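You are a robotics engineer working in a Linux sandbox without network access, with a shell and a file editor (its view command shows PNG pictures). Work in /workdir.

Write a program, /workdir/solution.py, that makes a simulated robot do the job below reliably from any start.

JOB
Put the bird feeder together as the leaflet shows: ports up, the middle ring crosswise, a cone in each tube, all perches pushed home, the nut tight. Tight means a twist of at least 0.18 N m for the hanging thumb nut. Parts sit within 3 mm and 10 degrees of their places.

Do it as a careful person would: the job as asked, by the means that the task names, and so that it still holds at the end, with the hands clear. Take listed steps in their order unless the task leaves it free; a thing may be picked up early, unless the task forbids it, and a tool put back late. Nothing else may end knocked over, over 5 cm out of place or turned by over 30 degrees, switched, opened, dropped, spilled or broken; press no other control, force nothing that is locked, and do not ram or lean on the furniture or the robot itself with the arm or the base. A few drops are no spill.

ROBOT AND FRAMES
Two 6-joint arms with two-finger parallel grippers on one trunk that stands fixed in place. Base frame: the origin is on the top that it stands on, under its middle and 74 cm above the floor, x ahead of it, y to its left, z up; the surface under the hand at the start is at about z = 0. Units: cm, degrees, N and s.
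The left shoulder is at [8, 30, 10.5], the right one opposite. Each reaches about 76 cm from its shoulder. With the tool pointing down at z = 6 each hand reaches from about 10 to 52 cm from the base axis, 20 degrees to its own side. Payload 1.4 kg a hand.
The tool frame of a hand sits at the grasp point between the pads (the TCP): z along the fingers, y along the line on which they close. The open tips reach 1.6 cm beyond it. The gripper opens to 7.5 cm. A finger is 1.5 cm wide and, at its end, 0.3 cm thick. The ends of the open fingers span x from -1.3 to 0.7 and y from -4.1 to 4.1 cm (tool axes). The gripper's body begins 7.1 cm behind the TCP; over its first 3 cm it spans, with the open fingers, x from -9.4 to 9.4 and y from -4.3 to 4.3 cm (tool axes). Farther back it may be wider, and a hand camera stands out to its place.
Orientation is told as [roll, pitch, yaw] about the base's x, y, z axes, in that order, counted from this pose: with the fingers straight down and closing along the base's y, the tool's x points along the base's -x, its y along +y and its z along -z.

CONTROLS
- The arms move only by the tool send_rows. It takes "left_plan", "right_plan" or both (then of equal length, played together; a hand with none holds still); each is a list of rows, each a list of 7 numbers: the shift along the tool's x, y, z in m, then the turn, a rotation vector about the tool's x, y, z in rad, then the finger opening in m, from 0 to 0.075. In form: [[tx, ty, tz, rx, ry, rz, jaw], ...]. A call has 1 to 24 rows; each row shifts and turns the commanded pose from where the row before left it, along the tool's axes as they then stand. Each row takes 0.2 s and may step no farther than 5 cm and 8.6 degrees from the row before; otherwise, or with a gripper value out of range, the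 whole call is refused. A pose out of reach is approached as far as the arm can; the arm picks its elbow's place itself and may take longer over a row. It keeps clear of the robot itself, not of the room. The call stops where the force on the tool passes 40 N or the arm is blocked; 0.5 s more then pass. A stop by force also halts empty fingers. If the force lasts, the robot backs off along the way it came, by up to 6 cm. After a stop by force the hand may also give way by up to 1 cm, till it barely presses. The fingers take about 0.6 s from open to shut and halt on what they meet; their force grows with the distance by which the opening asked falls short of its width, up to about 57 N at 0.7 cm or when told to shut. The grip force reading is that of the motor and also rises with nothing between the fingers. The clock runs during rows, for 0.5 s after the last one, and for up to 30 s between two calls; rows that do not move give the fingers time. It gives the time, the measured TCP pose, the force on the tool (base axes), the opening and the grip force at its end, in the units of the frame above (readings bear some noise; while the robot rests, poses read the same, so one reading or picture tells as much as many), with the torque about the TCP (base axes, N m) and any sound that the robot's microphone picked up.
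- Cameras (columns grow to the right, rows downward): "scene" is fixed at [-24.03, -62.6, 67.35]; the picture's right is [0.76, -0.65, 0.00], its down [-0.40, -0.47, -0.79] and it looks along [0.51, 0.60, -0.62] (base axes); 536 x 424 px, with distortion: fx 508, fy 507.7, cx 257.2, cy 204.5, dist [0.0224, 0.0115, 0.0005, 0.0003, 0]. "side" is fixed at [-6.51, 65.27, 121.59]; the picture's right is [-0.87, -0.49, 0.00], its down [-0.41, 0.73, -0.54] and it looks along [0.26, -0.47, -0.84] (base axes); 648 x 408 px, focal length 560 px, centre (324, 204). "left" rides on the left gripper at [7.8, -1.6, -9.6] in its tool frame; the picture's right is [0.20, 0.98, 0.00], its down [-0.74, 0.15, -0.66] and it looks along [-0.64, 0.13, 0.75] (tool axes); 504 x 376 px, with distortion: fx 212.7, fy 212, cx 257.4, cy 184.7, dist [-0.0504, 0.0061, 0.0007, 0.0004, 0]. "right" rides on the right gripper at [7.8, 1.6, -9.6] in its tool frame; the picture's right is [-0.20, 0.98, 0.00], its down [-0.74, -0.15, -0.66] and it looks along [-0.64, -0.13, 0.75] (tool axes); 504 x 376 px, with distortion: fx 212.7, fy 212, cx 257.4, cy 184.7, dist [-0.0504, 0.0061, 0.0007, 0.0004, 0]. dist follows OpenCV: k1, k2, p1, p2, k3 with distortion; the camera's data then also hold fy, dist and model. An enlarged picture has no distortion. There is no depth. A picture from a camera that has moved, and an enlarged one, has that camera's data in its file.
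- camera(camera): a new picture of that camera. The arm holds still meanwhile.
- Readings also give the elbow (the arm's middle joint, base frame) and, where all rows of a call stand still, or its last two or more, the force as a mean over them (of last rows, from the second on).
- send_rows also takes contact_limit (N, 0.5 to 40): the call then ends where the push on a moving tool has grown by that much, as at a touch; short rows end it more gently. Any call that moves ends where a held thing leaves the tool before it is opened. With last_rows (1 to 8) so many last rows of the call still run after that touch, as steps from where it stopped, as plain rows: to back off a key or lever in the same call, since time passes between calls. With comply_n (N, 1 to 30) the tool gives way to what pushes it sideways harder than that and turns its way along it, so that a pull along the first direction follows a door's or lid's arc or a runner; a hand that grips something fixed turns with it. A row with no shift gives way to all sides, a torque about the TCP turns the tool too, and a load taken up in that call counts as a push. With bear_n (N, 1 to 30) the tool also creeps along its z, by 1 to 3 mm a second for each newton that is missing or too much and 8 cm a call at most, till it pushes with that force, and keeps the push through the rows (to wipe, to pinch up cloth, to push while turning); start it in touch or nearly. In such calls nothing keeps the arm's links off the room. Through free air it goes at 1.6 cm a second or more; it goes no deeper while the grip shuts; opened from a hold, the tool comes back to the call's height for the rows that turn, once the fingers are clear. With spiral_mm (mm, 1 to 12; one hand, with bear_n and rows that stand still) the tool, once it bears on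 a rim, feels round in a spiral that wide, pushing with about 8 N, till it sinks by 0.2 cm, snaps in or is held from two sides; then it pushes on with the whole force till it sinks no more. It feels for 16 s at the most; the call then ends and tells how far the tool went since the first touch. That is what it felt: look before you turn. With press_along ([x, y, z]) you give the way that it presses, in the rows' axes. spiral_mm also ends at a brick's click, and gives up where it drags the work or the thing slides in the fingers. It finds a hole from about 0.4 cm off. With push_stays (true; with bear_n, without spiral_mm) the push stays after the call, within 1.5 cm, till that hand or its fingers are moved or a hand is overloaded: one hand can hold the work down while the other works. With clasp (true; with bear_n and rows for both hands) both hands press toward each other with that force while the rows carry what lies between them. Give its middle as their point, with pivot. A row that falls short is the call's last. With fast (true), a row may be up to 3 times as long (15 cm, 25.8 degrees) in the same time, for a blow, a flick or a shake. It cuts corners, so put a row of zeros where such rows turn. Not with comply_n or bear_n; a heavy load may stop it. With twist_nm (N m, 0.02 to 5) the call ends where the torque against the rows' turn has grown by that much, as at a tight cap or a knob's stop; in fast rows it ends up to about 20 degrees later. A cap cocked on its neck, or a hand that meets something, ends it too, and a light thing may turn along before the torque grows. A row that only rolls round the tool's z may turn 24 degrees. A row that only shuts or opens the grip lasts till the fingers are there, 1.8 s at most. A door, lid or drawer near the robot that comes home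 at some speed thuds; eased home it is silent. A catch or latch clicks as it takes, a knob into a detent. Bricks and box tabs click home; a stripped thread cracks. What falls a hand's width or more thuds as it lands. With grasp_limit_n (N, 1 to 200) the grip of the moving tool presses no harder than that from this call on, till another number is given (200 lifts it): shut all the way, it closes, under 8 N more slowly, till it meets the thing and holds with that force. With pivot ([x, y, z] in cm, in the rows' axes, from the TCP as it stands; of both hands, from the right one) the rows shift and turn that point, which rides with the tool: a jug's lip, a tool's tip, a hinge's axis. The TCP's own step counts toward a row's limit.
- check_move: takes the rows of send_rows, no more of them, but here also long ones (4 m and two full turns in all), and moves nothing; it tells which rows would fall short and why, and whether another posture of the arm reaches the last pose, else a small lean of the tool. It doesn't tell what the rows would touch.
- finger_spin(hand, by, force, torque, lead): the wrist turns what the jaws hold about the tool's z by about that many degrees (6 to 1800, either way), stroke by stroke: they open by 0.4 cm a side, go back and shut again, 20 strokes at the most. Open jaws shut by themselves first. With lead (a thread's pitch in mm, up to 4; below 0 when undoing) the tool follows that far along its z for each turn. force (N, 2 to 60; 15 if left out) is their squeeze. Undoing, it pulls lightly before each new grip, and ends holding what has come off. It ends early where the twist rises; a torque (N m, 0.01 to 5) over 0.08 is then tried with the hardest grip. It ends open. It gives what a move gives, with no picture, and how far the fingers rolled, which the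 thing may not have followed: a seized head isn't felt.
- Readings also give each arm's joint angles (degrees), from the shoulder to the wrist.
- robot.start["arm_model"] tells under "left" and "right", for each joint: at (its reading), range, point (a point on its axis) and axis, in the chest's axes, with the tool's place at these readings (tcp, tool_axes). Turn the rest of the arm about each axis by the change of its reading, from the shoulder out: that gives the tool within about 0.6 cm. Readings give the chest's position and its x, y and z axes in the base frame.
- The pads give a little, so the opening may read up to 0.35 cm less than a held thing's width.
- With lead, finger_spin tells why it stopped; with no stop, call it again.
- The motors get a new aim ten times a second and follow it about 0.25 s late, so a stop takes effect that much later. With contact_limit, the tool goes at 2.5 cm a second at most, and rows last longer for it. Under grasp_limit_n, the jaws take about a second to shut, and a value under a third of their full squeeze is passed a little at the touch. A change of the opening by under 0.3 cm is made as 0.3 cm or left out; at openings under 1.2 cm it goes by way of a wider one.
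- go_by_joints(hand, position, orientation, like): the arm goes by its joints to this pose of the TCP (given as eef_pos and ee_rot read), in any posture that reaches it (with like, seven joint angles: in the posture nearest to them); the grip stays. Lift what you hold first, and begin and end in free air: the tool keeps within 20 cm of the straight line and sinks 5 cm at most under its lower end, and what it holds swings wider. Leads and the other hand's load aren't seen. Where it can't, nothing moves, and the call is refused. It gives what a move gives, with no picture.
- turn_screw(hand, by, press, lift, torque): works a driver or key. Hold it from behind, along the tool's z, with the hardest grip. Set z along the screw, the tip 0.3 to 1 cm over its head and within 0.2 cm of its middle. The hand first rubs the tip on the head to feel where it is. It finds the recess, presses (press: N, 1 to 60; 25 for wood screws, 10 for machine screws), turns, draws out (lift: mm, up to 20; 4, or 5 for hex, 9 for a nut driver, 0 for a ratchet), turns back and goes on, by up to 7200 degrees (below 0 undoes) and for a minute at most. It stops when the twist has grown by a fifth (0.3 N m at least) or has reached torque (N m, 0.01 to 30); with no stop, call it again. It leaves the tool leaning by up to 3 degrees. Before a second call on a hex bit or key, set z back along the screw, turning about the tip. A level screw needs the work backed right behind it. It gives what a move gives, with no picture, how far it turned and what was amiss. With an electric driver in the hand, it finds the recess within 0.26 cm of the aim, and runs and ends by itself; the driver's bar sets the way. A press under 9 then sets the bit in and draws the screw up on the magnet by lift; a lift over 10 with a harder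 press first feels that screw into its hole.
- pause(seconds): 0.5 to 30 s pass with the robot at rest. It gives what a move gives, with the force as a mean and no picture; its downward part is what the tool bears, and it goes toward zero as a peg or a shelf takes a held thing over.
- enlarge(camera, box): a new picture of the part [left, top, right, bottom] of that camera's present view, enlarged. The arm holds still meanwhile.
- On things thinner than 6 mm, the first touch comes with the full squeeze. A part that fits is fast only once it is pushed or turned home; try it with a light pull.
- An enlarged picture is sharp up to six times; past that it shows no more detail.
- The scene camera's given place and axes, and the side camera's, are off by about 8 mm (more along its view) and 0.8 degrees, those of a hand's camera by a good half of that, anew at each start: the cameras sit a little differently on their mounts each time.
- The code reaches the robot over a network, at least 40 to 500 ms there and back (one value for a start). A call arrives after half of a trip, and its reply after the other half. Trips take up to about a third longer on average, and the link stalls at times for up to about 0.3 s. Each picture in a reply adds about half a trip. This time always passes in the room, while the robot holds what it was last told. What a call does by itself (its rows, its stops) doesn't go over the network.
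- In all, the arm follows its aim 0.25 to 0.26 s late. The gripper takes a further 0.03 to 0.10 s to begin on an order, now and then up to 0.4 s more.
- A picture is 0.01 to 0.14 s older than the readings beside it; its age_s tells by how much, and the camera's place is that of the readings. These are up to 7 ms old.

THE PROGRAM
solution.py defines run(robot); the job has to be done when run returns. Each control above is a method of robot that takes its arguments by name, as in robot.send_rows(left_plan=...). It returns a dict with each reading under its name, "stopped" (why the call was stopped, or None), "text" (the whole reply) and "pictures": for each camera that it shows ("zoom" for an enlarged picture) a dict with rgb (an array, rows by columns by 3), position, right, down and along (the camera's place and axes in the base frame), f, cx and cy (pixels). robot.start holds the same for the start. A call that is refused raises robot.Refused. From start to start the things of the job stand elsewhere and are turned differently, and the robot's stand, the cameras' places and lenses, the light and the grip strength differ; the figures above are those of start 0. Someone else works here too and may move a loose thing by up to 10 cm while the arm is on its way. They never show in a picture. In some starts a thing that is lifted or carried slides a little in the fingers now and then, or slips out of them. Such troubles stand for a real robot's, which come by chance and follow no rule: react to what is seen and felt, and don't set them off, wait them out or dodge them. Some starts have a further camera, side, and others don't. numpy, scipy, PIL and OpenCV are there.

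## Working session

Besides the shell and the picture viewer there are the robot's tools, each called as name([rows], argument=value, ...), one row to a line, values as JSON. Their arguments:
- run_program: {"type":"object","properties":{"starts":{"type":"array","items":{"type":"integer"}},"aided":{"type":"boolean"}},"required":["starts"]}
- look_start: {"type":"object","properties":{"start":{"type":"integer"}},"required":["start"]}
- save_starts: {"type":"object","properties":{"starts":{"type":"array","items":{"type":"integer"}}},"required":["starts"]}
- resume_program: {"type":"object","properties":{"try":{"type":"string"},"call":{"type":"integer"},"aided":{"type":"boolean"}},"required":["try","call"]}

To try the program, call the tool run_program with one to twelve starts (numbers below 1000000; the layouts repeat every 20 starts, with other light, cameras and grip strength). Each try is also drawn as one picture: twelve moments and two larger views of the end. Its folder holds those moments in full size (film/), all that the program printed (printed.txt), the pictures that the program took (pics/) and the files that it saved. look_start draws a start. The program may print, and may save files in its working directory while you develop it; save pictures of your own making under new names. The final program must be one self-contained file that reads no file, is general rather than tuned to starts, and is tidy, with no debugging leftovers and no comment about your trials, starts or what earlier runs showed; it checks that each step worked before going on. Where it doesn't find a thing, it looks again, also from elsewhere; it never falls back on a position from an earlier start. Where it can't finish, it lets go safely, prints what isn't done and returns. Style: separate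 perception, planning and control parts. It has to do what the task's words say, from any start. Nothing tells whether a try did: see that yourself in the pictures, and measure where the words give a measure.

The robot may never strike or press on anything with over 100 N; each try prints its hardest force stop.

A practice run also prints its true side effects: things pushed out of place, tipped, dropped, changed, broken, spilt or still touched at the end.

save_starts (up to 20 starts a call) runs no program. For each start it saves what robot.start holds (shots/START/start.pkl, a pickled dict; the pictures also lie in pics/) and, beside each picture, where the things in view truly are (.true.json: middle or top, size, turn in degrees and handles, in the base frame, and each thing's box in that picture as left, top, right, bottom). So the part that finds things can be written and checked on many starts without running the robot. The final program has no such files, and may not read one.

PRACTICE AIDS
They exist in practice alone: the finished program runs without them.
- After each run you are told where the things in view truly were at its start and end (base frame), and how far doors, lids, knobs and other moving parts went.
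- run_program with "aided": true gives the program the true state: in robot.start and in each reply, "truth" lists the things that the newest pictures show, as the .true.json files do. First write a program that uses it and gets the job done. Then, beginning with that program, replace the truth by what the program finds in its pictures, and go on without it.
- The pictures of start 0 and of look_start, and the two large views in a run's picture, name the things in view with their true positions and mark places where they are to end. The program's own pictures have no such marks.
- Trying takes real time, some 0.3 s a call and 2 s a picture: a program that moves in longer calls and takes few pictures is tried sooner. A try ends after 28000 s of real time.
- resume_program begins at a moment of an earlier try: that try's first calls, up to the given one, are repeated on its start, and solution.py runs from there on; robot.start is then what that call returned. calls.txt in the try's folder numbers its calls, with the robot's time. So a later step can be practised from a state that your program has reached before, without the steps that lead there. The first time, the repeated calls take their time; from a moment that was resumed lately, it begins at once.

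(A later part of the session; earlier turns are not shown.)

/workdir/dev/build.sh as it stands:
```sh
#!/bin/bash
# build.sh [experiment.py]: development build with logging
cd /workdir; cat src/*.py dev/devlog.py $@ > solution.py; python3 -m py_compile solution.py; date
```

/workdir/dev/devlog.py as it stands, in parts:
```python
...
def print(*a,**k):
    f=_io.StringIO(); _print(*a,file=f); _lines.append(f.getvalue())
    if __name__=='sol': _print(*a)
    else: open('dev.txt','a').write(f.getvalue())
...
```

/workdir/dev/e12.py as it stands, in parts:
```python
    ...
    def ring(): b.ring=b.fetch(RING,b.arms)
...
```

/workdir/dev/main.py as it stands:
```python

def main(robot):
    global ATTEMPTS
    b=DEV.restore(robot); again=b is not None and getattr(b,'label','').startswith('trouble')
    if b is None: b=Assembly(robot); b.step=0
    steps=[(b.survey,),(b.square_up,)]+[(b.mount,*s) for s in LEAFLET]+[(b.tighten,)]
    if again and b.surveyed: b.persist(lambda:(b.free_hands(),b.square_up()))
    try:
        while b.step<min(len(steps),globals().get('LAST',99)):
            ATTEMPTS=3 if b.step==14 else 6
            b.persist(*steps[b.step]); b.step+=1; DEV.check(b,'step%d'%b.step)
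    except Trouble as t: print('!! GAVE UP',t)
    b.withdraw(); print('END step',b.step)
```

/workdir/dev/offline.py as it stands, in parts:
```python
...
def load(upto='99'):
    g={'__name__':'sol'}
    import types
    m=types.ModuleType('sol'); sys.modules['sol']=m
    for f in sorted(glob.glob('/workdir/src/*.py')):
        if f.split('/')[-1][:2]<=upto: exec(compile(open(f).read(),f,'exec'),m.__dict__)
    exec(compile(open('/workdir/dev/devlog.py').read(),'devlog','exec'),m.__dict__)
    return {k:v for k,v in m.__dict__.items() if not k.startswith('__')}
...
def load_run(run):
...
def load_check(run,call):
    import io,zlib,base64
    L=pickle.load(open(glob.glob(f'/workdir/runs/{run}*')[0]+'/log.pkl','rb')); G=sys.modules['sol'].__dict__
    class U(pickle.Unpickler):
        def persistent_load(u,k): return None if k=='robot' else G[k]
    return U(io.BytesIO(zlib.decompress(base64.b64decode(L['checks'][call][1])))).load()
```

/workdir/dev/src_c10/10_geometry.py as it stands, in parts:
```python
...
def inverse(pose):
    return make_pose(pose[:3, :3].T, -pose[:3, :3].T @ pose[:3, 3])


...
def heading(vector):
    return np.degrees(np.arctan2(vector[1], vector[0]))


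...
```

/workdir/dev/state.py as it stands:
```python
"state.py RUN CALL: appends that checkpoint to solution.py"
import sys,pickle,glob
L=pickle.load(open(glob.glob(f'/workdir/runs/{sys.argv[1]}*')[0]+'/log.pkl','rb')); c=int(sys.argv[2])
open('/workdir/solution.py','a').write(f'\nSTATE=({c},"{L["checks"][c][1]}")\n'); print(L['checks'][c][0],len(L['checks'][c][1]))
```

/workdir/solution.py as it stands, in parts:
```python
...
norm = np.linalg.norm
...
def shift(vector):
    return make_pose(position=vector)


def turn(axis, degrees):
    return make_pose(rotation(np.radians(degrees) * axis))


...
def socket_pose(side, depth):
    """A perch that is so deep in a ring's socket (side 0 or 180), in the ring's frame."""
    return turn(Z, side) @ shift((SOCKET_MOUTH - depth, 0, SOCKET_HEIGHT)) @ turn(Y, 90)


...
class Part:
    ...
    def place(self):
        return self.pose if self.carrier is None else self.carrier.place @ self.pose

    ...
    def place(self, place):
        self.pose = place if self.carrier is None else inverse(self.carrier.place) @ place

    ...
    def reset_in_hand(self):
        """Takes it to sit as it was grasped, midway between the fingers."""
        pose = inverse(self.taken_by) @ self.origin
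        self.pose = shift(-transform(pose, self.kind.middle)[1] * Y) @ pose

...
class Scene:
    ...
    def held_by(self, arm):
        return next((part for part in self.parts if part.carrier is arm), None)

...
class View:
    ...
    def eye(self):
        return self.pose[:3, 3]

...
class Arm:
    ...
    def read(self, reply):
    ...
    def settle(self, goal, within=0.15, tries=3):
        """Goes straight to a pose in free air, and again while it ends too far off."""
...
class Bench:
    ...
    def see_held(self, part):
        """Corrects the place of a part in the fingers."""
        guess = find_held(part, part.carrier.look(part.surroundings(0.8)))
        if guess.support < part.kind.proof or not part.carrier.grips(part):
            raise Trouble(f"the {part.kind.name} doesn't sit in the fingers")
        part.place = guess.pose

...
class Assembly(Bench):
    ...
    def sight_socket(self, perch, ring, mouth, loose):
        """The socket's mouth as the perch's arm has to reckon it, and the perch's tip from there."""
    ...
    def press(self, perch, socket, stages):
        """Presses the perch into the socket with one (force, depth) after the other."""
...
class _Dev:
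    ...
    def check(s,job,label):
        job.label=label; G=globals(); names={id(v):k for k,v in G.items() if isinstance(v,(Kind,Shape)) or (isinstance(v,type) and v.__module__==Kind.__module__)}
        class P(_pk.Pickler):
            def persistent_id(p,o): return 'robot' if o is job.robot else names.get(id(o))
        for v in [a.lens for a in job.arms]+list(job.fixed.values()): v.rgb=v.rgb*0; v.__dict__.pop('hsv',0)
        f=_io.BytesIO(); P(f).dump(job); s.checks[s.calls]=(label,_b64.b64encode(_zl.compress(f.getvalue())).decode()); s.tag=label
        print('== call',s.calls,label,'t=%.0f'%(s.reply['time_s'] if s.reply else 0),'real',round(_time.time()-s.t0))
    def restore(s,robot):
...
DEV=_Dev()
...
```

```bash
cd /workdir/dev; cat > t93.py <<'E'
import glob,re,pickle,os,numpy as np
for d in sorted(glob.glob('/workdir/runs/02[789]*')+glob.glob('/workdir/runs/030*')):
    out=[];rels=[]
    for l in open(d+'/dev.txt'):
        if l.startswith('   rel ['): rels.append([float(x) for x in re.findall(r'-?\d+\.\d*',l)])
        if l.startswith('   lying perch'): rels=[]
        if l.startswith('   depth') and rels:
            out.append('%.2f(%.1f,%.1f)'%(-rels[-1][2],*rels[-1][3:5])); rels=[]
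    print(d[-12:],' '.join(out))
E
python3 t93.py; python3 - <<'E'
import pickle
L=pickle.load(open('/workdir/runs/030_start113/log.pkl','rb'))
v=[v for v in L['views'] if v['truth']]
print(len(v),len(L['views'])); print([t for t in v[100]['truth']][:3])
E
```

```text
/027_start80 0.38(0.2,-0.2) 0.49(-0.4,-0.6) 0.36(-0.4,0.3) 0.58(0.3,0.5) 0.37(-0.1,1.9) 0.59(0.1,-0.3)
/027_start81 0.46(0.0,-0.0) 0.69(0.8,-0.3) 0.46(-0.3,0.2) 0.62(0.9,-0.6) 0.47(0.4,-0.7) 0.43(-0.6,1.0)
/027_start82 0.31(-0.2,0.4) 0.38(-0.4,-0.7)
/027_start83 0.63(-0.3,-0.2) 0.39(-0.4,-0.1) 0.52(-0.6,1.2) 0.40(-0.5,0.1)
/027_start85 0.20(-1.5,0.2) 0.49(-0.6,-0.1) 0.21(-0.8,1.7) 0.45(0.6,0.6) 0.41(0.6,-0.2) 0.35(0.3,0.6)
/027_start86 0.33(-0.7,0.1) 0.53(0.0,-0.2) 0.38(-1.2,0.6) 0.47(-0.6,-0.5) 0.22(-0.1,-0.0) 0.62(0.1,0.1)
/027_start87 0.44(-0.9,-0.5) 0.57(0.1,0.2) 0.28(0.0,-0.6) 0.39(0.7,-0.0) 0.39(0.3,-0.6) 0.32(0.6,-0.5)
/027_start89 0.50(-0.1,-0.1) 0.20(-0.7,-0.0) 0.16(-0.1,-1.4) 0.26(-0.1,0.6) 0.38(0.2,-0.2) 0.59(-0.3,-0.4)
/027_start90 0.21(-0.8,-0.2) 0.34(-0.6,-0.0) 0.37(-0.2,-0.2)
/027_start91 0.17(-1.3,0.2) 0.55(0.3,-0.8) 0.49(-0.2,0.2) 0.45(-0.1,-0.1) 0.16(-1.4,0.0) 0.40(-0.3,0.0)
/028_start84 0.58(-0.3,-0.7) 0.45(0.4,-0.2) 0.41(-0.5,1.1) 0.55(0.2,-0.3) 0.49(1.0,0.2) 0.46(0.1,-0.3)
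/028_start88 0.32(-1.5,-0.0) 0.20(-1.1,-0.3) 0.35(-0.8,-0.3) 0.53(-0.3,-0.5) 0.40(-0.4,-0.5) 0.49(-0.4,0.4)
029_start101 0.43(-0.3,-0.1) 0.51(-0.2,0.5) 0.25(-1.1,-0.0) 0.54(-0.1,-0.3) 0.37(-0.3,0.2) 0.35(-0.1,0.4)
029_start102 0.43(0.5,-0.9) 0.20(-1.0,0.3) 0.28(-0.3,0.3) 0.50(-0.1,-0.6) 0.54(-0.1,-0.5) 0.62(0.4,0.1)
029_start103 0.67(-0.4,0.1) 0.45(-1.3,-0.5) 0.33(-0.8,1.1) 0.32(-0.5,-0.5) 0.51(-0.1,0.2) 0.62(0.4,-0.1)
029_start105 0.53(-0.2,-0.7) 0.42(0.1,-0.2) 0.50(0.0,0.0) 0.53(-0.5,0.4) 0.38(-0.2,0.1) 0.28(-0.2,-0.5)
/029_start92 0.32(-0.2,0.5) 0.47(-0.9,-1.9) 0.40(-0.1,-0.3) 0.41(-0.3,0.0) 0.17(-1.4,0.6) 0.43(-0.8,0.1)
/029_start93 0.39(-1.5,-0.6) 0.38(-0.2,0.1) 0.41(0.5,-0.3) 0.45(-0.2,-0.8) 1.41(0.9,2.1) 0.53(0.1,0.4)
/029_start94 0.39(-1.5,-2.2) 0.27(-0.6,-0.3) 0.37(-0.8,0.2) 0.20(-0.8,0.8) 0.57(-0.0,-0.2) 0.34(-0.3,1.4)
/029_start95 0.64(-0.8,-0.0) 0.50(-0.4,-1.0) 0.34(0.1,-0.8) 0.50(0.1,0.2) 0.53(0.4,0.6) 0.62(-0.4,0.2)
/029_start96 0.33(-0.2,-0.2) 0.31(-0.7,0.0) 0.41(-0.7,0.1) 0.23(-0.4,-0.6) 0.42(-1.4,0.2) 0.39(-0.6,-0.1)
/029_start97 0.26(-0.7,0.9) 0.35(0.7,-0.2) 0.35(0.3,0.8) 0.44(-0.2,0.2) 0.40(-0.1,0.0) 0.44(0.5,-0.1)
/029_start98 0.31(0.5,0.3) 0.40(0.1,-0.3) 0.37(-0.7,-0.6) 0.63(0.5,-0.8) 0.56(0.1,-0.5) 0.58(-0.3,-0.1)
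/029_start99 0.50(-0.6,0.3) 0.60(-0.2,0.6) 0.21(-0.5,-1.0) 0.29(0.0,-0.2) 0.36(-0.1,-0.5) 0.32(-0.3,0.8)
030_start106 0.56(0.1,-0.1) 0.46(0.2,-0.2) 0.42(0.4,0.6) 0.20(-0.5,0.4)
030_start107 0.44(-0.1,-0.2) 0.59(0.7,-0.6) 0.53(0.5,-0.9) 0.47(0.0,1.1) 0.38(0.0,0.3) 0.50(-1.4,0.2)
030_start109 0.40(-1.1,0.1) 0.62(-0.5,0.3) 0.61(-0.2,0.4) 0.60(-0.6,-0.6) 0.37(0.2,-0.1) 0.51(0.3,0.4)
030_start110 0.41(0.5,-0.5) 0.53(0.2,-0.1) 0.28(-0.7,-0.4) 0.20(-0.6,0.2) 0.44(-0.1,-0.7) 0.21(-1.2,-0.3)
030_start111 0.52(0.1,-0.4) 0.50(-0.1,0.1) 0.41(-0.7,-0.4) 0.40(-0.4,0.8) 0.26(-0.6,0.6) 0.19(-1.2,-0.7)
030_start113 0.44(0.7,-0.1) 1.42(0.6,-2.4) 0.72(-0.2,0.2) 0.42(-0.2,-1.0) 0.58(-0.4,-0.2) 0.21(-0.4,0.1)
030_start115 1.41(0.3,1.9) 0.49(-0.0,-0.8) 0.36(-1.1,0.3) 0.19(-1.3,-0.2) 0.42(-0.8,-0.9) 0.54(-0.3,0.7)
030_start116 0.20(-0.3,0.2) 0.39(-0.2,-0.5) 0.41(-0.8,0.1) 0.16(-1.0,-0.1) 0.47(-0.6,-0.9) 0.32(0.4,-0.4)
030_start118 0.37(0.7,0.6) 0.50(0.1,1.6) 0.47(-0.5,-0.3) 0.58(-0.9,-1.3) 0.40(-0.5,-0.8) 0.52(0.0,-0.1)
030_start120 0.33(-1.1,-0.4) 0.36(-0.3,0.3) 0.49(-1.0,-0.9) 0.53(-0.8,0.8)
030_start121 0.56(-0.1,-1.6) 1.63(1.9,1.9) 0.58(-0.6,-2.4) 0.68(-0.2,-0.2) 0.23(-1.2,-0.6) 0.56(0.2,-0.2)
030_start122 0.43(0.0,-0.5) 0.46(-0.0,-0.8) 0.35(-0.8,-0.5) 0.40(-0.5,-0.2) 0.59(0.0,-0.2) 0.45(-1.1,0.2)
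663 663
[{'name': 'bird feeder base', 'centre': [31.0, 22.0, 12.4], 'size': [14.2, 14.2, 24.7], 'yaw': -90.0, 'tilt': 0, 'foot_top_z': [0.0, 24.7]}, {'name': 'port ring', 'centre': [42.7, 59.7, 1.9], 'size': [8.6, 5.7, 3.0], 'yaw': -91.0, 'tilt': 0, 'foot_top_z': [0.4, 3.4]}, {'name': 'yellow seed cone', 'centre': [42.6, 42.1, 1.7], 'size': [3.0, 3.0, 2.6], 'yaw': -91.0, 'tilt': 0, 'foot_top_z': [0.4, 3.0]}]
```

```bash
cd /workdir/dev; cat > t94.py <<'E'
from offline import *
import re,os
for d in sorted(glob.glob('/workdir/runs/029*')+glob.glob('/workdir/runs/030*')):
    f=d+('/small.pkl' if '029' in d else '/log.pkl')
    if not os.path.exists(f): continue
    L=pickle.load(open(f,'rb')); out=[]
    for m in L['moves']:
        w=m['d'][m['h']+'_gripper_width']
        if m['opt'].get('grasp_limit_n')==200 and w<1.6: out.append('%s%4d(%2d,%3d)'%(m['h'][0],heading(-m['pose'][:3,0]),*m['pose'][:2,3]))
    mt=[re.findall(r'-?\d+\.',l.split('] [')[1]) for l in open(d+'/dev.txt') if 'climb meeting' in l]
    print(d[-8:],' '.join(out),'twist',[m[-1] for m in mt])
E
python3 t94.py
```

```text
start101 r  85(33,-36) r  85(28,-35) r -94(22,-48) r -94(27,-48) r -94(32,-49) r  85(23,-35) twist ['-14.', '9.', '170.', '20.', '16.', '4.']
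start102 r -90(17,-44) r -90(22,-44) r -90(26,-44) r  89(27,-31) r  89(21,-31) r -94(16,-32) twist ['6.', '7.', '157.', '4.', '180.', '-8.']
start103 r -88(26,-39) r -88(21,-40) r -89(16,-40) r  91(21,-27) r -88(26,-27) r  94(16,-27) twist ['15.', '179.', '12.', '29.', '161.', '13.']
start105 r -88(18,-39) r -88(28,-39) r -87(23,-39) r -88(23,-39) r -88(28,-27) r -88(23,-27) r  91(18,-27) twist ['3.', '172.', '18.', '11.', '3.', '8.', '4.']
_start92 r -90(31,-45) r -89(21,-45) r -90(26,-45) r  90(31,-32) r -90(26,-32) r -89(21,-32) twist ['5.', '184.', '171.', '9.', '6.', '30.']
_start93 r  87(20, -4) r  87(25, -4) r  87(29,-16) r  87(19,-16) r  87(24,-16) r  86(30, -4) twist ['-13.', '9.', '23.', '8.', '-7.', '2.']
_start94 r  90(28,-30) r -89(28,-43) r -89(23,-43) r -89(18,-43) r  90(22,-30) r -92(18,-31) twist ['6.', '9.', '3.', '13.', '5.', '12.', '39.', '2.']
_start97 r -87(23,-49) r -87(32,-49) r -87(27,-49) r -88(32,-36) r -87(27,-36) r -87(22,-37) twist ['9.', '16.', '6.', '169.', '9.', '166.']
_start98 r  91(27,-27) r -89(28,-40) r  91(23,-27) r -88(23,-40) r -89(17,-40) r  94(18,-27) twist ['1.', '5.', '-40.', '7.', '177.', '-42.']
_start99 r -89(26,-40) r -89(21,-40) r  90(26,-26) r -89(16,-40) r  90(21,-27) r  93(16,-26) twist ['7.', '31.', '5.', '158.', '172.', '1.']
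start106 r -90(20,-27) r -90(25,-40) r  89(25,-26) r  89(20,-39) twist ['148.', '8.', '165.', '10.']
start107 r  89(24,-27) r  89(29,-39) r -90(24,-40) r -90(29,-28) r  89(18,-27) r -90(19,-40) twist ['-15.', '4.', '5.', '15.', '5.', '-13.']
start109 r  86(26,-33) r -93(31,-34) r -93(25,-46) r -94(20,-46) r -93(21,-33) r -93(30,-47) twist ['-3.', '5.', '8.', '173.', '181.', '1.']
start110 r -90(22,-27) r -89(21,-40) r -90(26,-40) r -90(16,-40) r  92(17,-27) r  89(26,-27) twist ['12.', '2.', '9.', '185.', '175.', '8.']
start111 r -82(21,-49) r -82(29,-36) r -82(30,-48) r -82(25,-49) r -83(19,-37) r -84(24,-36) twist ['175.', '6.', '38.', '165.', '7.', '7.', '-39.']
start113 r  87(20, -3) r  87(20, -3) r  87(20, -3) r  87(25, -4) r  86(24,-16) r  87(29,-16) r  87(30, -4) r  86(20,-16) twist ['16.', '6.', '-6.', '9.', '25.', '4.', '-0.', '3.']
start115 r -90(21,-40) r  89(26,-39) r  89(26,-27) r -90(16,-40) r -90(21,-28) r  93(16,-27) twist ['-5.', '9.', '30.', '-58.', '168.', '7.', '154.', '177.']
start116 r -90(31,-27) r -90(31,-40) r -90(26,-27) r  90(26,-39) r -89(21,-40) r -90(21,-27) twist ['-23.', '15.', '175.', '10.', '10.', '24.']
start118 r  90(22,-39) r  90(27,-40) r  90(27,-27) r -89(17,-40) r -90(22,-27) r -93(17,-27) twist ['15.', '8.', '3.', '180.', '37.', '1.']
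start120 r -89(26,-39) r  90(31,-26) r  90(20,-26) r -88(26,-39) r -89(31,-39) twist ['4.', '5.', '167.', '1.', '207.']
start121 r -95(31,-49) r -95(26,-48) r  83(28,-35) r -96(21,-48) r -95(22,-35) r -95(32,-37) twist ['6.', '-6.', '3.', '172.', '-8.', '6.']
start122 r -89(22,-32) r -89(27,-32) r -89(22,-44) r -89(17,-44) r -89(27,-44) r -93(17,-32) twist ['30.', '4.', '155.', '9.', '172.', '-3.']
```

```bash
cd /workdir/dev; cat > t95.py <<'E'
import pickle,glob,os,numpy as np,collections,json
R={}
if os.path.exists('ends.json'): R=json.load(open('ends.json'))
for d in sorted(glob.glob('/workdir/runs/02[5789]*')+glob.glob('/workdir/runs/030*')):
    if d in R or not os.path.exists(d+'/log.pkl'): continue
    L=pickle.load(open(d+'/log.pkl','rb')); T=[]
    for v in L['views']:
        t=[x for x in v.get('truth') or [] if 'ring' in x['name'] or 'perch' in x['name']]
        if len(t)==9: T.append((v['call'],t))
    R[d]=T; del L
json.dump(R,open('ends.json','w'))
C=collections.defaultdict(list)
for d,T in R.items():
    seen={}
    for call,t in T:
        rings=[x for x in t if 'ring' in x['name']]; ps=[x for x in t if 'perch' in x['name']]
        for i,r in enumerate(rings):
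            if r['tilt']>10: continue
            for j,p in enumerate(ps):
                o=np.subtract(p['centre'],r['centre'])
                if abs(np.hypot(*o[:2])-6.05)<.4 and abs(o[2]+.57)<1:
                    a=np.degrees(np.arctan2(o[1],o[0])); side=np.cos(np.radians(a-r['yaw'])); end=np.cos(np.radians(a-p['yaw']))
                    if abs(side)>.95 and abs(end)>.95: seen[j]=(i,'+' if side>0 else '-','o' if end>0 else 'i')
    for j,(i,s,e) in seen.items(): C[(j,e,i,s)].append(d.split('start')[1])
for j in range(6):
  for e in 'oi': print('perch',j//2,'ab'[j%2],e,' | '.join('%d%s %s'%(i,s,','.join(C[(j,e,i,s)])) for i in range(3) for s in '+-'))
E
timeout 570 python3 t95.py
```

```text
perch 0 a o 0+  | 0- 91,107,121 | 1+ 54,116 | 1- 97,109,111,122 | 2+ 103 | 2- 105
perch 0 a i 0+ 84,99,113,118 | 0- 46,85,86,102,93 | 1+ 89,88,94,98,115 | 1- 48,49,80,87,90,92 | 2+ 81,101,106,120 | 2- 41,50,110
perch 0 b o 0+ 48,91,101,102,110,111 | 0- 89,106,120 | 1+ 40,44,46,49,50,55,83,85,86,90,84,103,99,121 | 1- 81,88,105,94,98,116 | 2+ 80,87,92,122 | 2- 97,109
perch 0 b i 0+  | 0-  | 1+  | 1- 107,115,118 | 2+ 93 | 2- 53,113
perch 1 a o 0+ 49,87,105,92,97,106,116 | 0- 115 | 1+ 110,122 | 1- 54 | 2+ 118 | 2- 111
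perch 1 a i 0+ 80,81,88,98 | 0- 44,83,103 | 1+ 107,109 | 1- 93,113 | 2+ 85,86,89,84,102,94,99,121 | 2- 91,101
perch 1 b o 0+ 54,89,94,107,109,120,122 | 0- 40,48,88,98,111 | 1+ 81,92,97 | 1- 41,44,46,50,55,83,85,86,91,84,101,102,103,99,110,121 | 2+ 105 | 2- 49,51,80,87
perch 1 b i 0+  | 0- 116 | 1+ 118 | 1-  | 2+ 113 | 2- 106
perch 2 a o 0+ 121 | 0- 49,87,92,97 | 1+  | 1-  | 2+ 91,109,111 | 2- 102,94,116,118,122
perch 2 a i 0+  | 0- 80,81,101,105 | 1+ 53,93,113 | 1-  | 2+ 107,110,115 | 2- 85,86,89,84,88,103,98,99,120
perch 2 b o 0+ 44,46,83,85,86,103,115 | 0- 54,84,94,99,109,110,118,122 | 1+ 48,80,82,87,91,101,102,105,111 | 1- 89 | 2+ 41,49,50,51,88,97,98,116 | 2- 81,92,107,121
perch 2 b i 0+  | 0- 113 | 1+  | 1-  | 2+  | 2- 93
```

```bash
cd /workdir/dev; cat res.sh; awk '/step2 /,/362/' ../runs/030_start115/dev.txt | grep -E "==|rel \[|depth|held perch" | head -14| cut -c1-100; cat > t96.py <<'E'
from offline import *
for run,a,b in (('030_start115',195,262),):
    L=load_run(run)
    ev=[(m['call'],'%s w%.2f F%s t%.1f'%(m['h'],m['d'][m['h']+'_gripper_width'],np.array(m['d']['right_force']),m['d']['time_s'])) for m in L['moves'] if a<m['call']<b]
    ev+=[(r['call'],'FIT %s'%(inverse(r['poses'][1])@r['poses'][0])[:3,3]) for r in L['fits'] if a<r['call']<b and len(r['poses'])==2]
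    f=min(c for c,s in ev if s.startswith('FIT'))
    for c,s in sorted(ev):
        if f-5<c<f+14: print(c,s)
E
python3 t96.py; sed -n 205,232p ../runs/030_start115/calls.txt | tr '\n' ';'
```

```text
#!/bin/bash
# res.sh RUN CALL [exp]
cd /workdir; dev/build.sh ${3:-dev/main.py}; python3 dev/state.py $1 $2
== call 184 step2 t=211 real 610
   held perch [ 0.11  0.04 -0.02  0.27  0.14  0.11] 0.75/0.50 0.68
   rel [0.09 0.42 1.4 ] [-0.07  0.32]
   rel [0.03 0.05 0.74] [0.37 0.26]
   rel [-0.02  0.02 -1.42] [0.96 1.83]
   rel [0.02 0.18 0.77] [ 0.33 -0.29]
   rel [-0.01  0.   -1.42] [0.56 1.7 ]
   rel [-0.1  -0.07  0.74] [0.92 0.09]
   rel [-0.01  0.02 -1.41] [0.26 1.93]
   depth 0.61 0.71 1.39
   held perch [-0.02  0.05 -0.05  0.45  0.03 -0.13] 0.89/0.54 0.68
   rel [ 0.2  -0.12  1.2 ] [0.67 0.49]
   rel [ 0.01  0.06 -0.49] [-0.02 -0.81]
   depth 0.57 0.77 1.47
228 right w0.68 F[1.  2.2 1. ] t310.4
229 right w0.68 F[-1.9 -4.1  1.3] t311.4
231 FIT [-5.7   0.14  0.52]
232 right w0.68 F[-0.3 -0.4 -3.7] t313.1
234 FIT [-5.04  0.04  0.89]
235 right w0.68 F[-1.3 -2.3 -1.2] t315.1
236 right w0.68 F[-0.6 -1.6  0.8] t316.1
237 right w0.68 F[-3.3 -3.1  2.9] t317.0
239 FIT [-2.88 -0.01  0.91]
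240 right w0.68 F[ 1.9  2.1 -1.1] t318.8
241 right w0.68 F[ 1.5  3.7 -0.8] t319.7
242 right w0.68 F[ 2.   2.5 -0.6] t320.7
243 right w0.68 F[ 1.   2.8 -0.2] t321.6
244 right w0.68 F[-2.2 -4.   1.7] t322.6
205 244.5 s send_rows;206 244.6 s enlarge;207 245.9 s send_rows;208 260.1 s send_rows;209 262.0 s send_rows;210 263.8 s send_rows;211 263.8 s enlarge;212 294.8 s send_rows;213 296.5 s send_rows;214 298.3 s send_rows;215 298.3 s enlarge;216 300.3 s send_rows;217 300.3 s enlarge;218 302.3 s send_rows;219 302.3 s camera;220 304.3 s send_rows;221 304.3 s enlarge;222 305.9 s send_rows;223 305.9 s enlarge;224 307.5 s send_rows;225 307.5 s enlarge;226 309.1 s send_rows;227 309.1 s enlarge;228 310.4 s send_rows;229 311.4 s send_rows;230 311.4 s enlarge;231 311.5 s enlarge;232 313.1 s send_rows;
```

```bash
cd /workdir/dev; cat state.py; cat > mk40.py <<'E'
from offline import *
import sol
run,ck,call=sys.argv[1],int(sys.argv[2]),int(sys.argv[3])
L=load_run(run); job=load_check(run,ck); sc=job.scene; M=[m for m in L['moves'] if m['call']<=call]
for arm in job.arms:
    m=[m for m in M if m['h']==arm.name][-1]; arm.read(M[-1]['d']); arm.aim,arm.q_goal,arm.jaw=m['aim'],m['q_goal'],0
    g=[m for m in M if m['h']==arm.name and 'grasp_limit_n' in m['opt'] and m['call']>ck][0]
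    part=min(sc.parts,key=lambda p:norm(p.middle-g['pose'][:3,3])); part.origin,part.taken_by,part.carrier=part.place,g['pose'],arm; part.reset_in_hand(); print(part.kind.name)
job.robot=object(); sol.DEV.calls=call; sol.DEV.check(job,'x')
open('/workdir/solution.py','a').write('\nSTATE=%r\n'%((call,sol.DEV.checks[call][1]),))
E
cat > exp40.py <<'E'

def main(robot):
    b=DEV.restore(robot); holder,pusher=b.arms; ring,perch=[b.scene.held_by(a) for a in b.arms]
    b.see_held(ring); mouth=socket_pose(180,0); mouth=mouth@turn(Z,heading((inverse(ring.place@mouth)@perch.place)[:3,0]))
    fast=[(0,.3),(4,.5)]; slow=[(0,-.15),(0,0),(0,.15),(0,.3),(.3,.3),(.6,.35),(1,.4),(1.5,.4),(2,.5),(3,.5),(4,.5)]
    I=np.eye(4)
    for name,change,stages in [('base',I,fast),('slow',I,slow),('base',I,fast),('x+4',turn(X,4),fast),('x-4',turn(X,-4),fast),('y+4',turn(Y,4),fast),('y-4',turn(Y,-4),fast),('r+20',turn(Z,20),fast),('r-20',turn(Z,-20),fast)]:
        m=mouth@change; socket=ring.place@m; print('##',name)
        try:
            for k in range(4):
                pusher.settle(socket@shift((.8 if k else 1.5)*Z)@inverse(perch.pose)); socket,tip=b.sight_socket(perch,ring,m,True)
                if k and norm(tip[:2])<.3: break
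            if tip[2]<0: print('STUCK'); break
            pusher.settle(socket@shift(.3*Z)@inverse(perch.pose),.1)
            if stages is slow:
                for s in stages: b.press(perch,socket,[s]); print(s); b.sight_socket(perch,ring,m,False)
            else: b.press(perch,socket,stages)
            _,tip=b.sight_socket(perch,ring,m,False); print('!!',name,tip)
            b.press(perch,socket,[(0,0),(0,-1),(0,-2),(0,-3)])
        except Trouble as t: print('!!',t)
E
./build.sh dev/exp40.py; python3 mk40.py 030_start115 184 234; rm -f views.bin
```

```text
"state.py RUN CALL: appends that checkpoint to solution.py"
import sys,pickle,glob
L=pickle.load(open(glob.glob(f'/workdir/runs/{sys.argv[1]}*')[0]+'/log.pkl','rb')); c=int(sys.argv[2])
open('/workdir/solution.py','a').write(f'\nSTATE=({c},"{L["checks"][c][1]}")\n'); print(L['checks'][c][0],len(L['checks'][c][1]))
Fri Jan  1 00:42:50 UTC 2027
ring
perch
== call 234 x t=0 real 1
```

resume_program(try="030_start115", call=234, aided=true)

```text
start 115: the program ran to its end; ended at 313 s after 0 calls; force stops 0; side effects: bf ring1 is still touched; bf perch3 is still touched; picture: runs/031_start115/film.png
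truly, at the start (base frame, cm): bird feeder base middle [26.0, -3.0, 12.4], turned -90.0 degrees; port ring middle [39.5, 34.7, 1.9], turned -90.0 degrees; yellow seed cone middle [39.5, 17.1, 1.7], turned -90.0 degrees; clear seed tube middle [39.5, 24.5, 2.3], turned -90.0 degrees; wooden perch middle [26.6, -27.3, 2.0], turned -90.0 degrees; wooden perch middle [26.6, -39.7, 2.0], turned -90.0 degrees; port ring middle [29.5, 34.7, 1.9], turned -90.0 degrees; yellow seed cone middle [29.5, 17.1, 1.7], turned -90.0 degrees; clear seed tube middle [29.5, 24.5, 2.3], turned -90.0 degrees; wooden perch middle [21.6, -27.3, 2.0], turned -90.0 degrees; wooden perch middle [21.6, -39.7, 2.0], turned -90.0 degrees; port ring middle [19.5, 34.7, 1.9], turned -90.0 degrees; yellow seed cone middle [19.5, 17.1, 1.7], turned -90.0 degrees; clear seed tube middle [19.5, 24.5, 2.3], turned -90.0 degrees; wooden perch middle [16.6, -27.3, 2.0], turned -90.0 degrees; wooden perch middle [16.6, -39.7, 2.0], turned -90.0 degrees
truly, at the end (base frame, cm): bird feeder base middle [26.0, -3.0, 12.4], turned -90.0 degrees; port ring middle [39.5, 34.7, 1.9], turned -90.0 degrees; yellow seed cone middle [39.5, 17.1, 1.7], turned -90.0 degrees; clear seed tube middle [39.5, 24.5, 2.3], turned -90.0 degrees; wooden perch middle [26.6, -27.3, 2.0], turned -90.0 degrees; wooden perch middle [26.6, -39.7, 2.0], turned -90.0 degrees; port ring middle [32.3, 16.2, 10.4], turned 177.0 degrees; yellow seed cone middle [29.5, 17.1, 1.7], turned -90.0 degrees; clear seed tube middle [29.5, 24.5, 2.3], turned -90.0 degrees; wooden perch middle [21.6, -27.3, 2.0], turned -90.0 degrees; wooden perch middle [24.2, 16.2, 9.4], turned 178.0 degrees; port ring middle [19.5, 34.7, 1.9], turned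 -90.0 degrees; yellow seed cone middle [19.5, 17.1, 1.7], turned -90.0 degrees; clear seed tube middle [19.5, 24.5, 2.3], turned -90.0 degrees; wooden perch middle [16.6, -27.3, 2.0], turned -90.0 degrees; wooden perch middle [16.6, -39.7, 2.0], turned -90.0 degrees
                                                     ^^^^^^^^^^^^^
AttributeError: 'NoneType' object has no attribute 'enlarge'

real 310 cpu 1 calls 234 pics 0
```

```bash
cd /workdir/dev; sed -i 's/^job.robot=object();/job.robot=job.arms[0].robot=job.arms[1].robot=object();/' mk40.py; ./build.sh dev/exp40.py; python3 mk40.py 030_start115 184 234; rm -f views.bin
```

```text
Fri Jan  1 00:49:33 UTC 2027
ring
perch
== call 234 x t=0 real 1
```

resume_program(try="030_start115", call=234, aided=true)

```text
start 115: the program ran to its end; ended at 460 s after 199 calls; force stops 0; side effects: bf ring1 is still touched; bf perch3 is still touched; picture: runs/032_start115/film.png
truly, at the start (base frame, cm): bird feeder base middle [26.0, -3.0, 12.4], turned -90.0 degrees; port ring middle [39.5, 34.7, 1.9], turned -90.0 degrees; yellow seed cone middle [39.5, 17.1, 1.7], turned -90.0 degrees; clear seed tube middle [39.5, 24.5, 2.3], turned -90.0 degrees; wooden perch middle [26.6, -27.3, 2.0], turned -90.0 degrees; wooden perch middle [26.6, -39.7, 2.0], turned -90.0 degrees; port ring middle [29.5, 34.7, 1.9], turned -90.0 degrees; yellow seed cone middle [29.5, 17.1, 1.7], turned -90.0 degrees; clear seed tube middle [29.5, 24.5, 2.3], turned -90.0 degrees; wooden perch middle [21.6, -27.3, 2.0], turned -90.0 degrees; wooden perch middle [21.6, -39.7, 2.0], turned -90.0 degrees; port ring middle [19.5, 34.7, 1.9], turned -90.0 degrees; yellow seed cone middle [19.5, 17.1, 1.7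], turned -90.0 degrees; clear seed tube middle [19.5, 24.5, 2.3], turned -90.0 degrees; wooden perch middle [16.6, -27.3, 2.0], turned -90.0 degrees; wooden perch middle [16.6, -39.7, 2.0], turned -90.0 degrees
truly, at the end (base frame, cm): bird feeder base middle [32.3, -5.1, 12.4], turned -104.0 degrees; port ring middle [39.5, 34.7, 1.9], turned -90.0 degrees; yellow seed cone middle [39.5, 17.1, 1.7], turned -90.0 degrees; clear seed tube middle [39.5, 24.5, 2.3], turned -90.0 degrees; wooden perch middle [26.6, -27.3, 2.0], turned -90.0 degrees; wooden perch middle [26.6, -39.7, 2.0], turned -90.0 degrees; port ring middle [32.3, 16.4, 10.4], turned 172.0 degrees; yellow seed cone middle [29.5, 17.1, 1.7], turned -90.0 degrees; clear seed tube middle [29.5, 24.5, 2.3], turned -90.0 degrees; wooden perch middle [21.6, -27.3, 2.0], turned -90.0 degrees; wooden perch middle [22.2, 17.6, 8.3], turned -7.0 degrees; port ring middle [19.5, 34.7, 1.9], turned -90.0 degrees; yellow seed cone middle [19.5, 17.1, 1.7], turned -90.0 degrees; clear seed tube middle [19.5, 24.5, 2.3], turned -90.0 degrees; wooden perch middle [16.6, -27.3, 2.0], turned -90.0 degrees; wooden perch middle [16.6, -39.7, 2.0], turned -90.0 degrees
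!! y+4 [ 0.05  0.17 -0.12]
!! y-4 [-0.51 -0.04  0.  ]
!! r+20 [ 0.2  -0.34 -0.87]
!! r-20 [ 0.04 -0.13 -0.66]
 ] 0.74 [0.8  0.58] [-0.01 -0.    0.01 -0.    0.03  0.26]
   rel [ 0.04 -0.13 -0.66] [-0.2  -0.06]
!! r-20 [ 0.04 -0.13 -0.66]
real 340 cpu 26 calls 433 pics 85
```

```bash
cd /workdir/runs; grep -v relate 032*/dev.txt | cut -c1-100 | tr '\n' ';' | sed 's/##/\n##/g; s/  */ /g'
```

```text
 held ring [-0.05 0. -0.13 0.15 -0.04 -0.35] 0.70/0.84 5.62;
## base; [237] right the right forearm leant on something, up to 4 N; rel [-0.16 -0.02 1.84] [1.08 0.51]; rel [-0.04 0.02 0.9 ] [-0.55 -0.18]; rel [ 0.03 0.01 -0.67] [-0.27 0.45];!! base [ 0.03 0.01 -0.67];
## slow; rel [ 0.01 -0.08 1.47] [-0.89 -0.87]; rel [-0. 0.13 0.8 ] [-0.24 0.63];(0, -0.15); rel [0.01 0.12 0.05] [ 0.16 -0.54];(0, 0); rel [ 0.12 -0.13 0.02] [0.71 0.93];(0, 0.15); rel [ 0. 0.01 -0.05] [0.02 0.87];(0, 0.3); rel [ 0.06 -0.02 -0.03] [0.14 0.39];(0.3, 0.3); rel [ 0.05 -0.02 -0.05] [0.12 0.27];(0.6, 0.35); rel [ 0.1 0.01 -0.05] [-0.13 0.46];(1, 0.4); rel [ 0.08 -0.08 -0.02] [-0.28 0.2 ];(1.5, 0.4); rel [ 0.1 -0.11 -0.01] [0.15 0.42];(2, 0.5); rel [ 0.04 -0.11 -0. ] [-0.32 0.06];(3, 0.5); rel [ 0.04 0.15 -0.13] [-0.47 0.16];(4, 0.5); rel [ 0.02 0.14 -0.12] [-0.49 0.25]; rel [ 0.02 0.15 -0.15] [-0.54 0.35];!! slow [ 0.02 0.15 -0.15];
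## base; rel [-0.03 -0.1 1.64] [-0.2 -0.47]; rel [0.01 0.01 0.91] [ 0.13 -0.91]; rel [ 0.06 0.14 -0.1 ] [-0.29 -1.13];!! base [ 0.06 0.14 -0.1 ];
## x+4; rel [-0.11 0.21 1.47] [ 0.14 -0.17]; rel [ 0.04 -0.1 0.81] [0.14 0.75]; rel [ 0.28 -0.02 -0.68] [-0.78 -0.29];!! x+4 [ 0.28 -0.02 -0.68];
## x-4; rel [0.13 0.07 1.4 ] [ 0.3 -0.31]; rel [0.04 0.03 0.77] [0.17 0.51]; rel [ 0.34 -0.18 -0.93] [ 0.17 -0.03];!! x-4 [ 0.34 -0.18 -0.93];
## y+4; rel [-0.39 -0.12 1.46] [-4.53 -1.16]; rel [0.49 0.82 0.85] [3.54 1.38]; rel [-0.09 -0.48 0.75] [-0.17 -0.09]; rel [-0.31 -0.06 0.91] [-3.08 -0.89]; rel [ 0.05 0.17 -0.12] [-0.56 0.21];!! y+4 [ 0.05 0.17 -0.12];
## y-4; rel [0.02 0.72 1.32] [-0.31 -0.06]; rel [-0.04 -0.06 0.87] [-0.12 0.67]; rel [-0.51 -0.04 0. ] [-5.32 -1.07];!! y-4 [-0.51 -0.04 0. ];
## r+20; rel [-1.17 0.87 1.86] [-6.23 -0.09]; ASTRAY 390 right [ 0.41 0.67 0.4 2.31 -2.36 -0.17]; rel [-0.73 0.95 1.51] [-1.46 -1.22]; ASTRAY 395 right [ 0.27 0.53 0.58 2.97 -1.14 0.27]; rel [ 0.04 -0.04 1.37] [-1.29 -1.84]; rel [ 0.2 -0.34 -0.87] [-0.2 -1.24];!! r+20 [ 0.2 -0.34 -0.87];
## r-20; ASTRAY 411 right [-1.26 -1.71 -1.82 -6.15 5.25 -1.45]; ASTRAY 412 right [-0.18 -0.41 -0.97 -2.6 1.65 0.58]; rel [1.1 1.02 1.28] [-0.95 -1.22]; rel [0.57 0.37 0.62] [ 1.62 -0.64]; rel [-0.12 -0.01 0.8 ] [-2.56 -1.06]; rel [ 0.04 -0.13 -0.66] [-0.2 -0.06];!! r-20 [ 0.04 -0.13 -0.66];real 340 cpu 26 calls 433 pics 85;
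```

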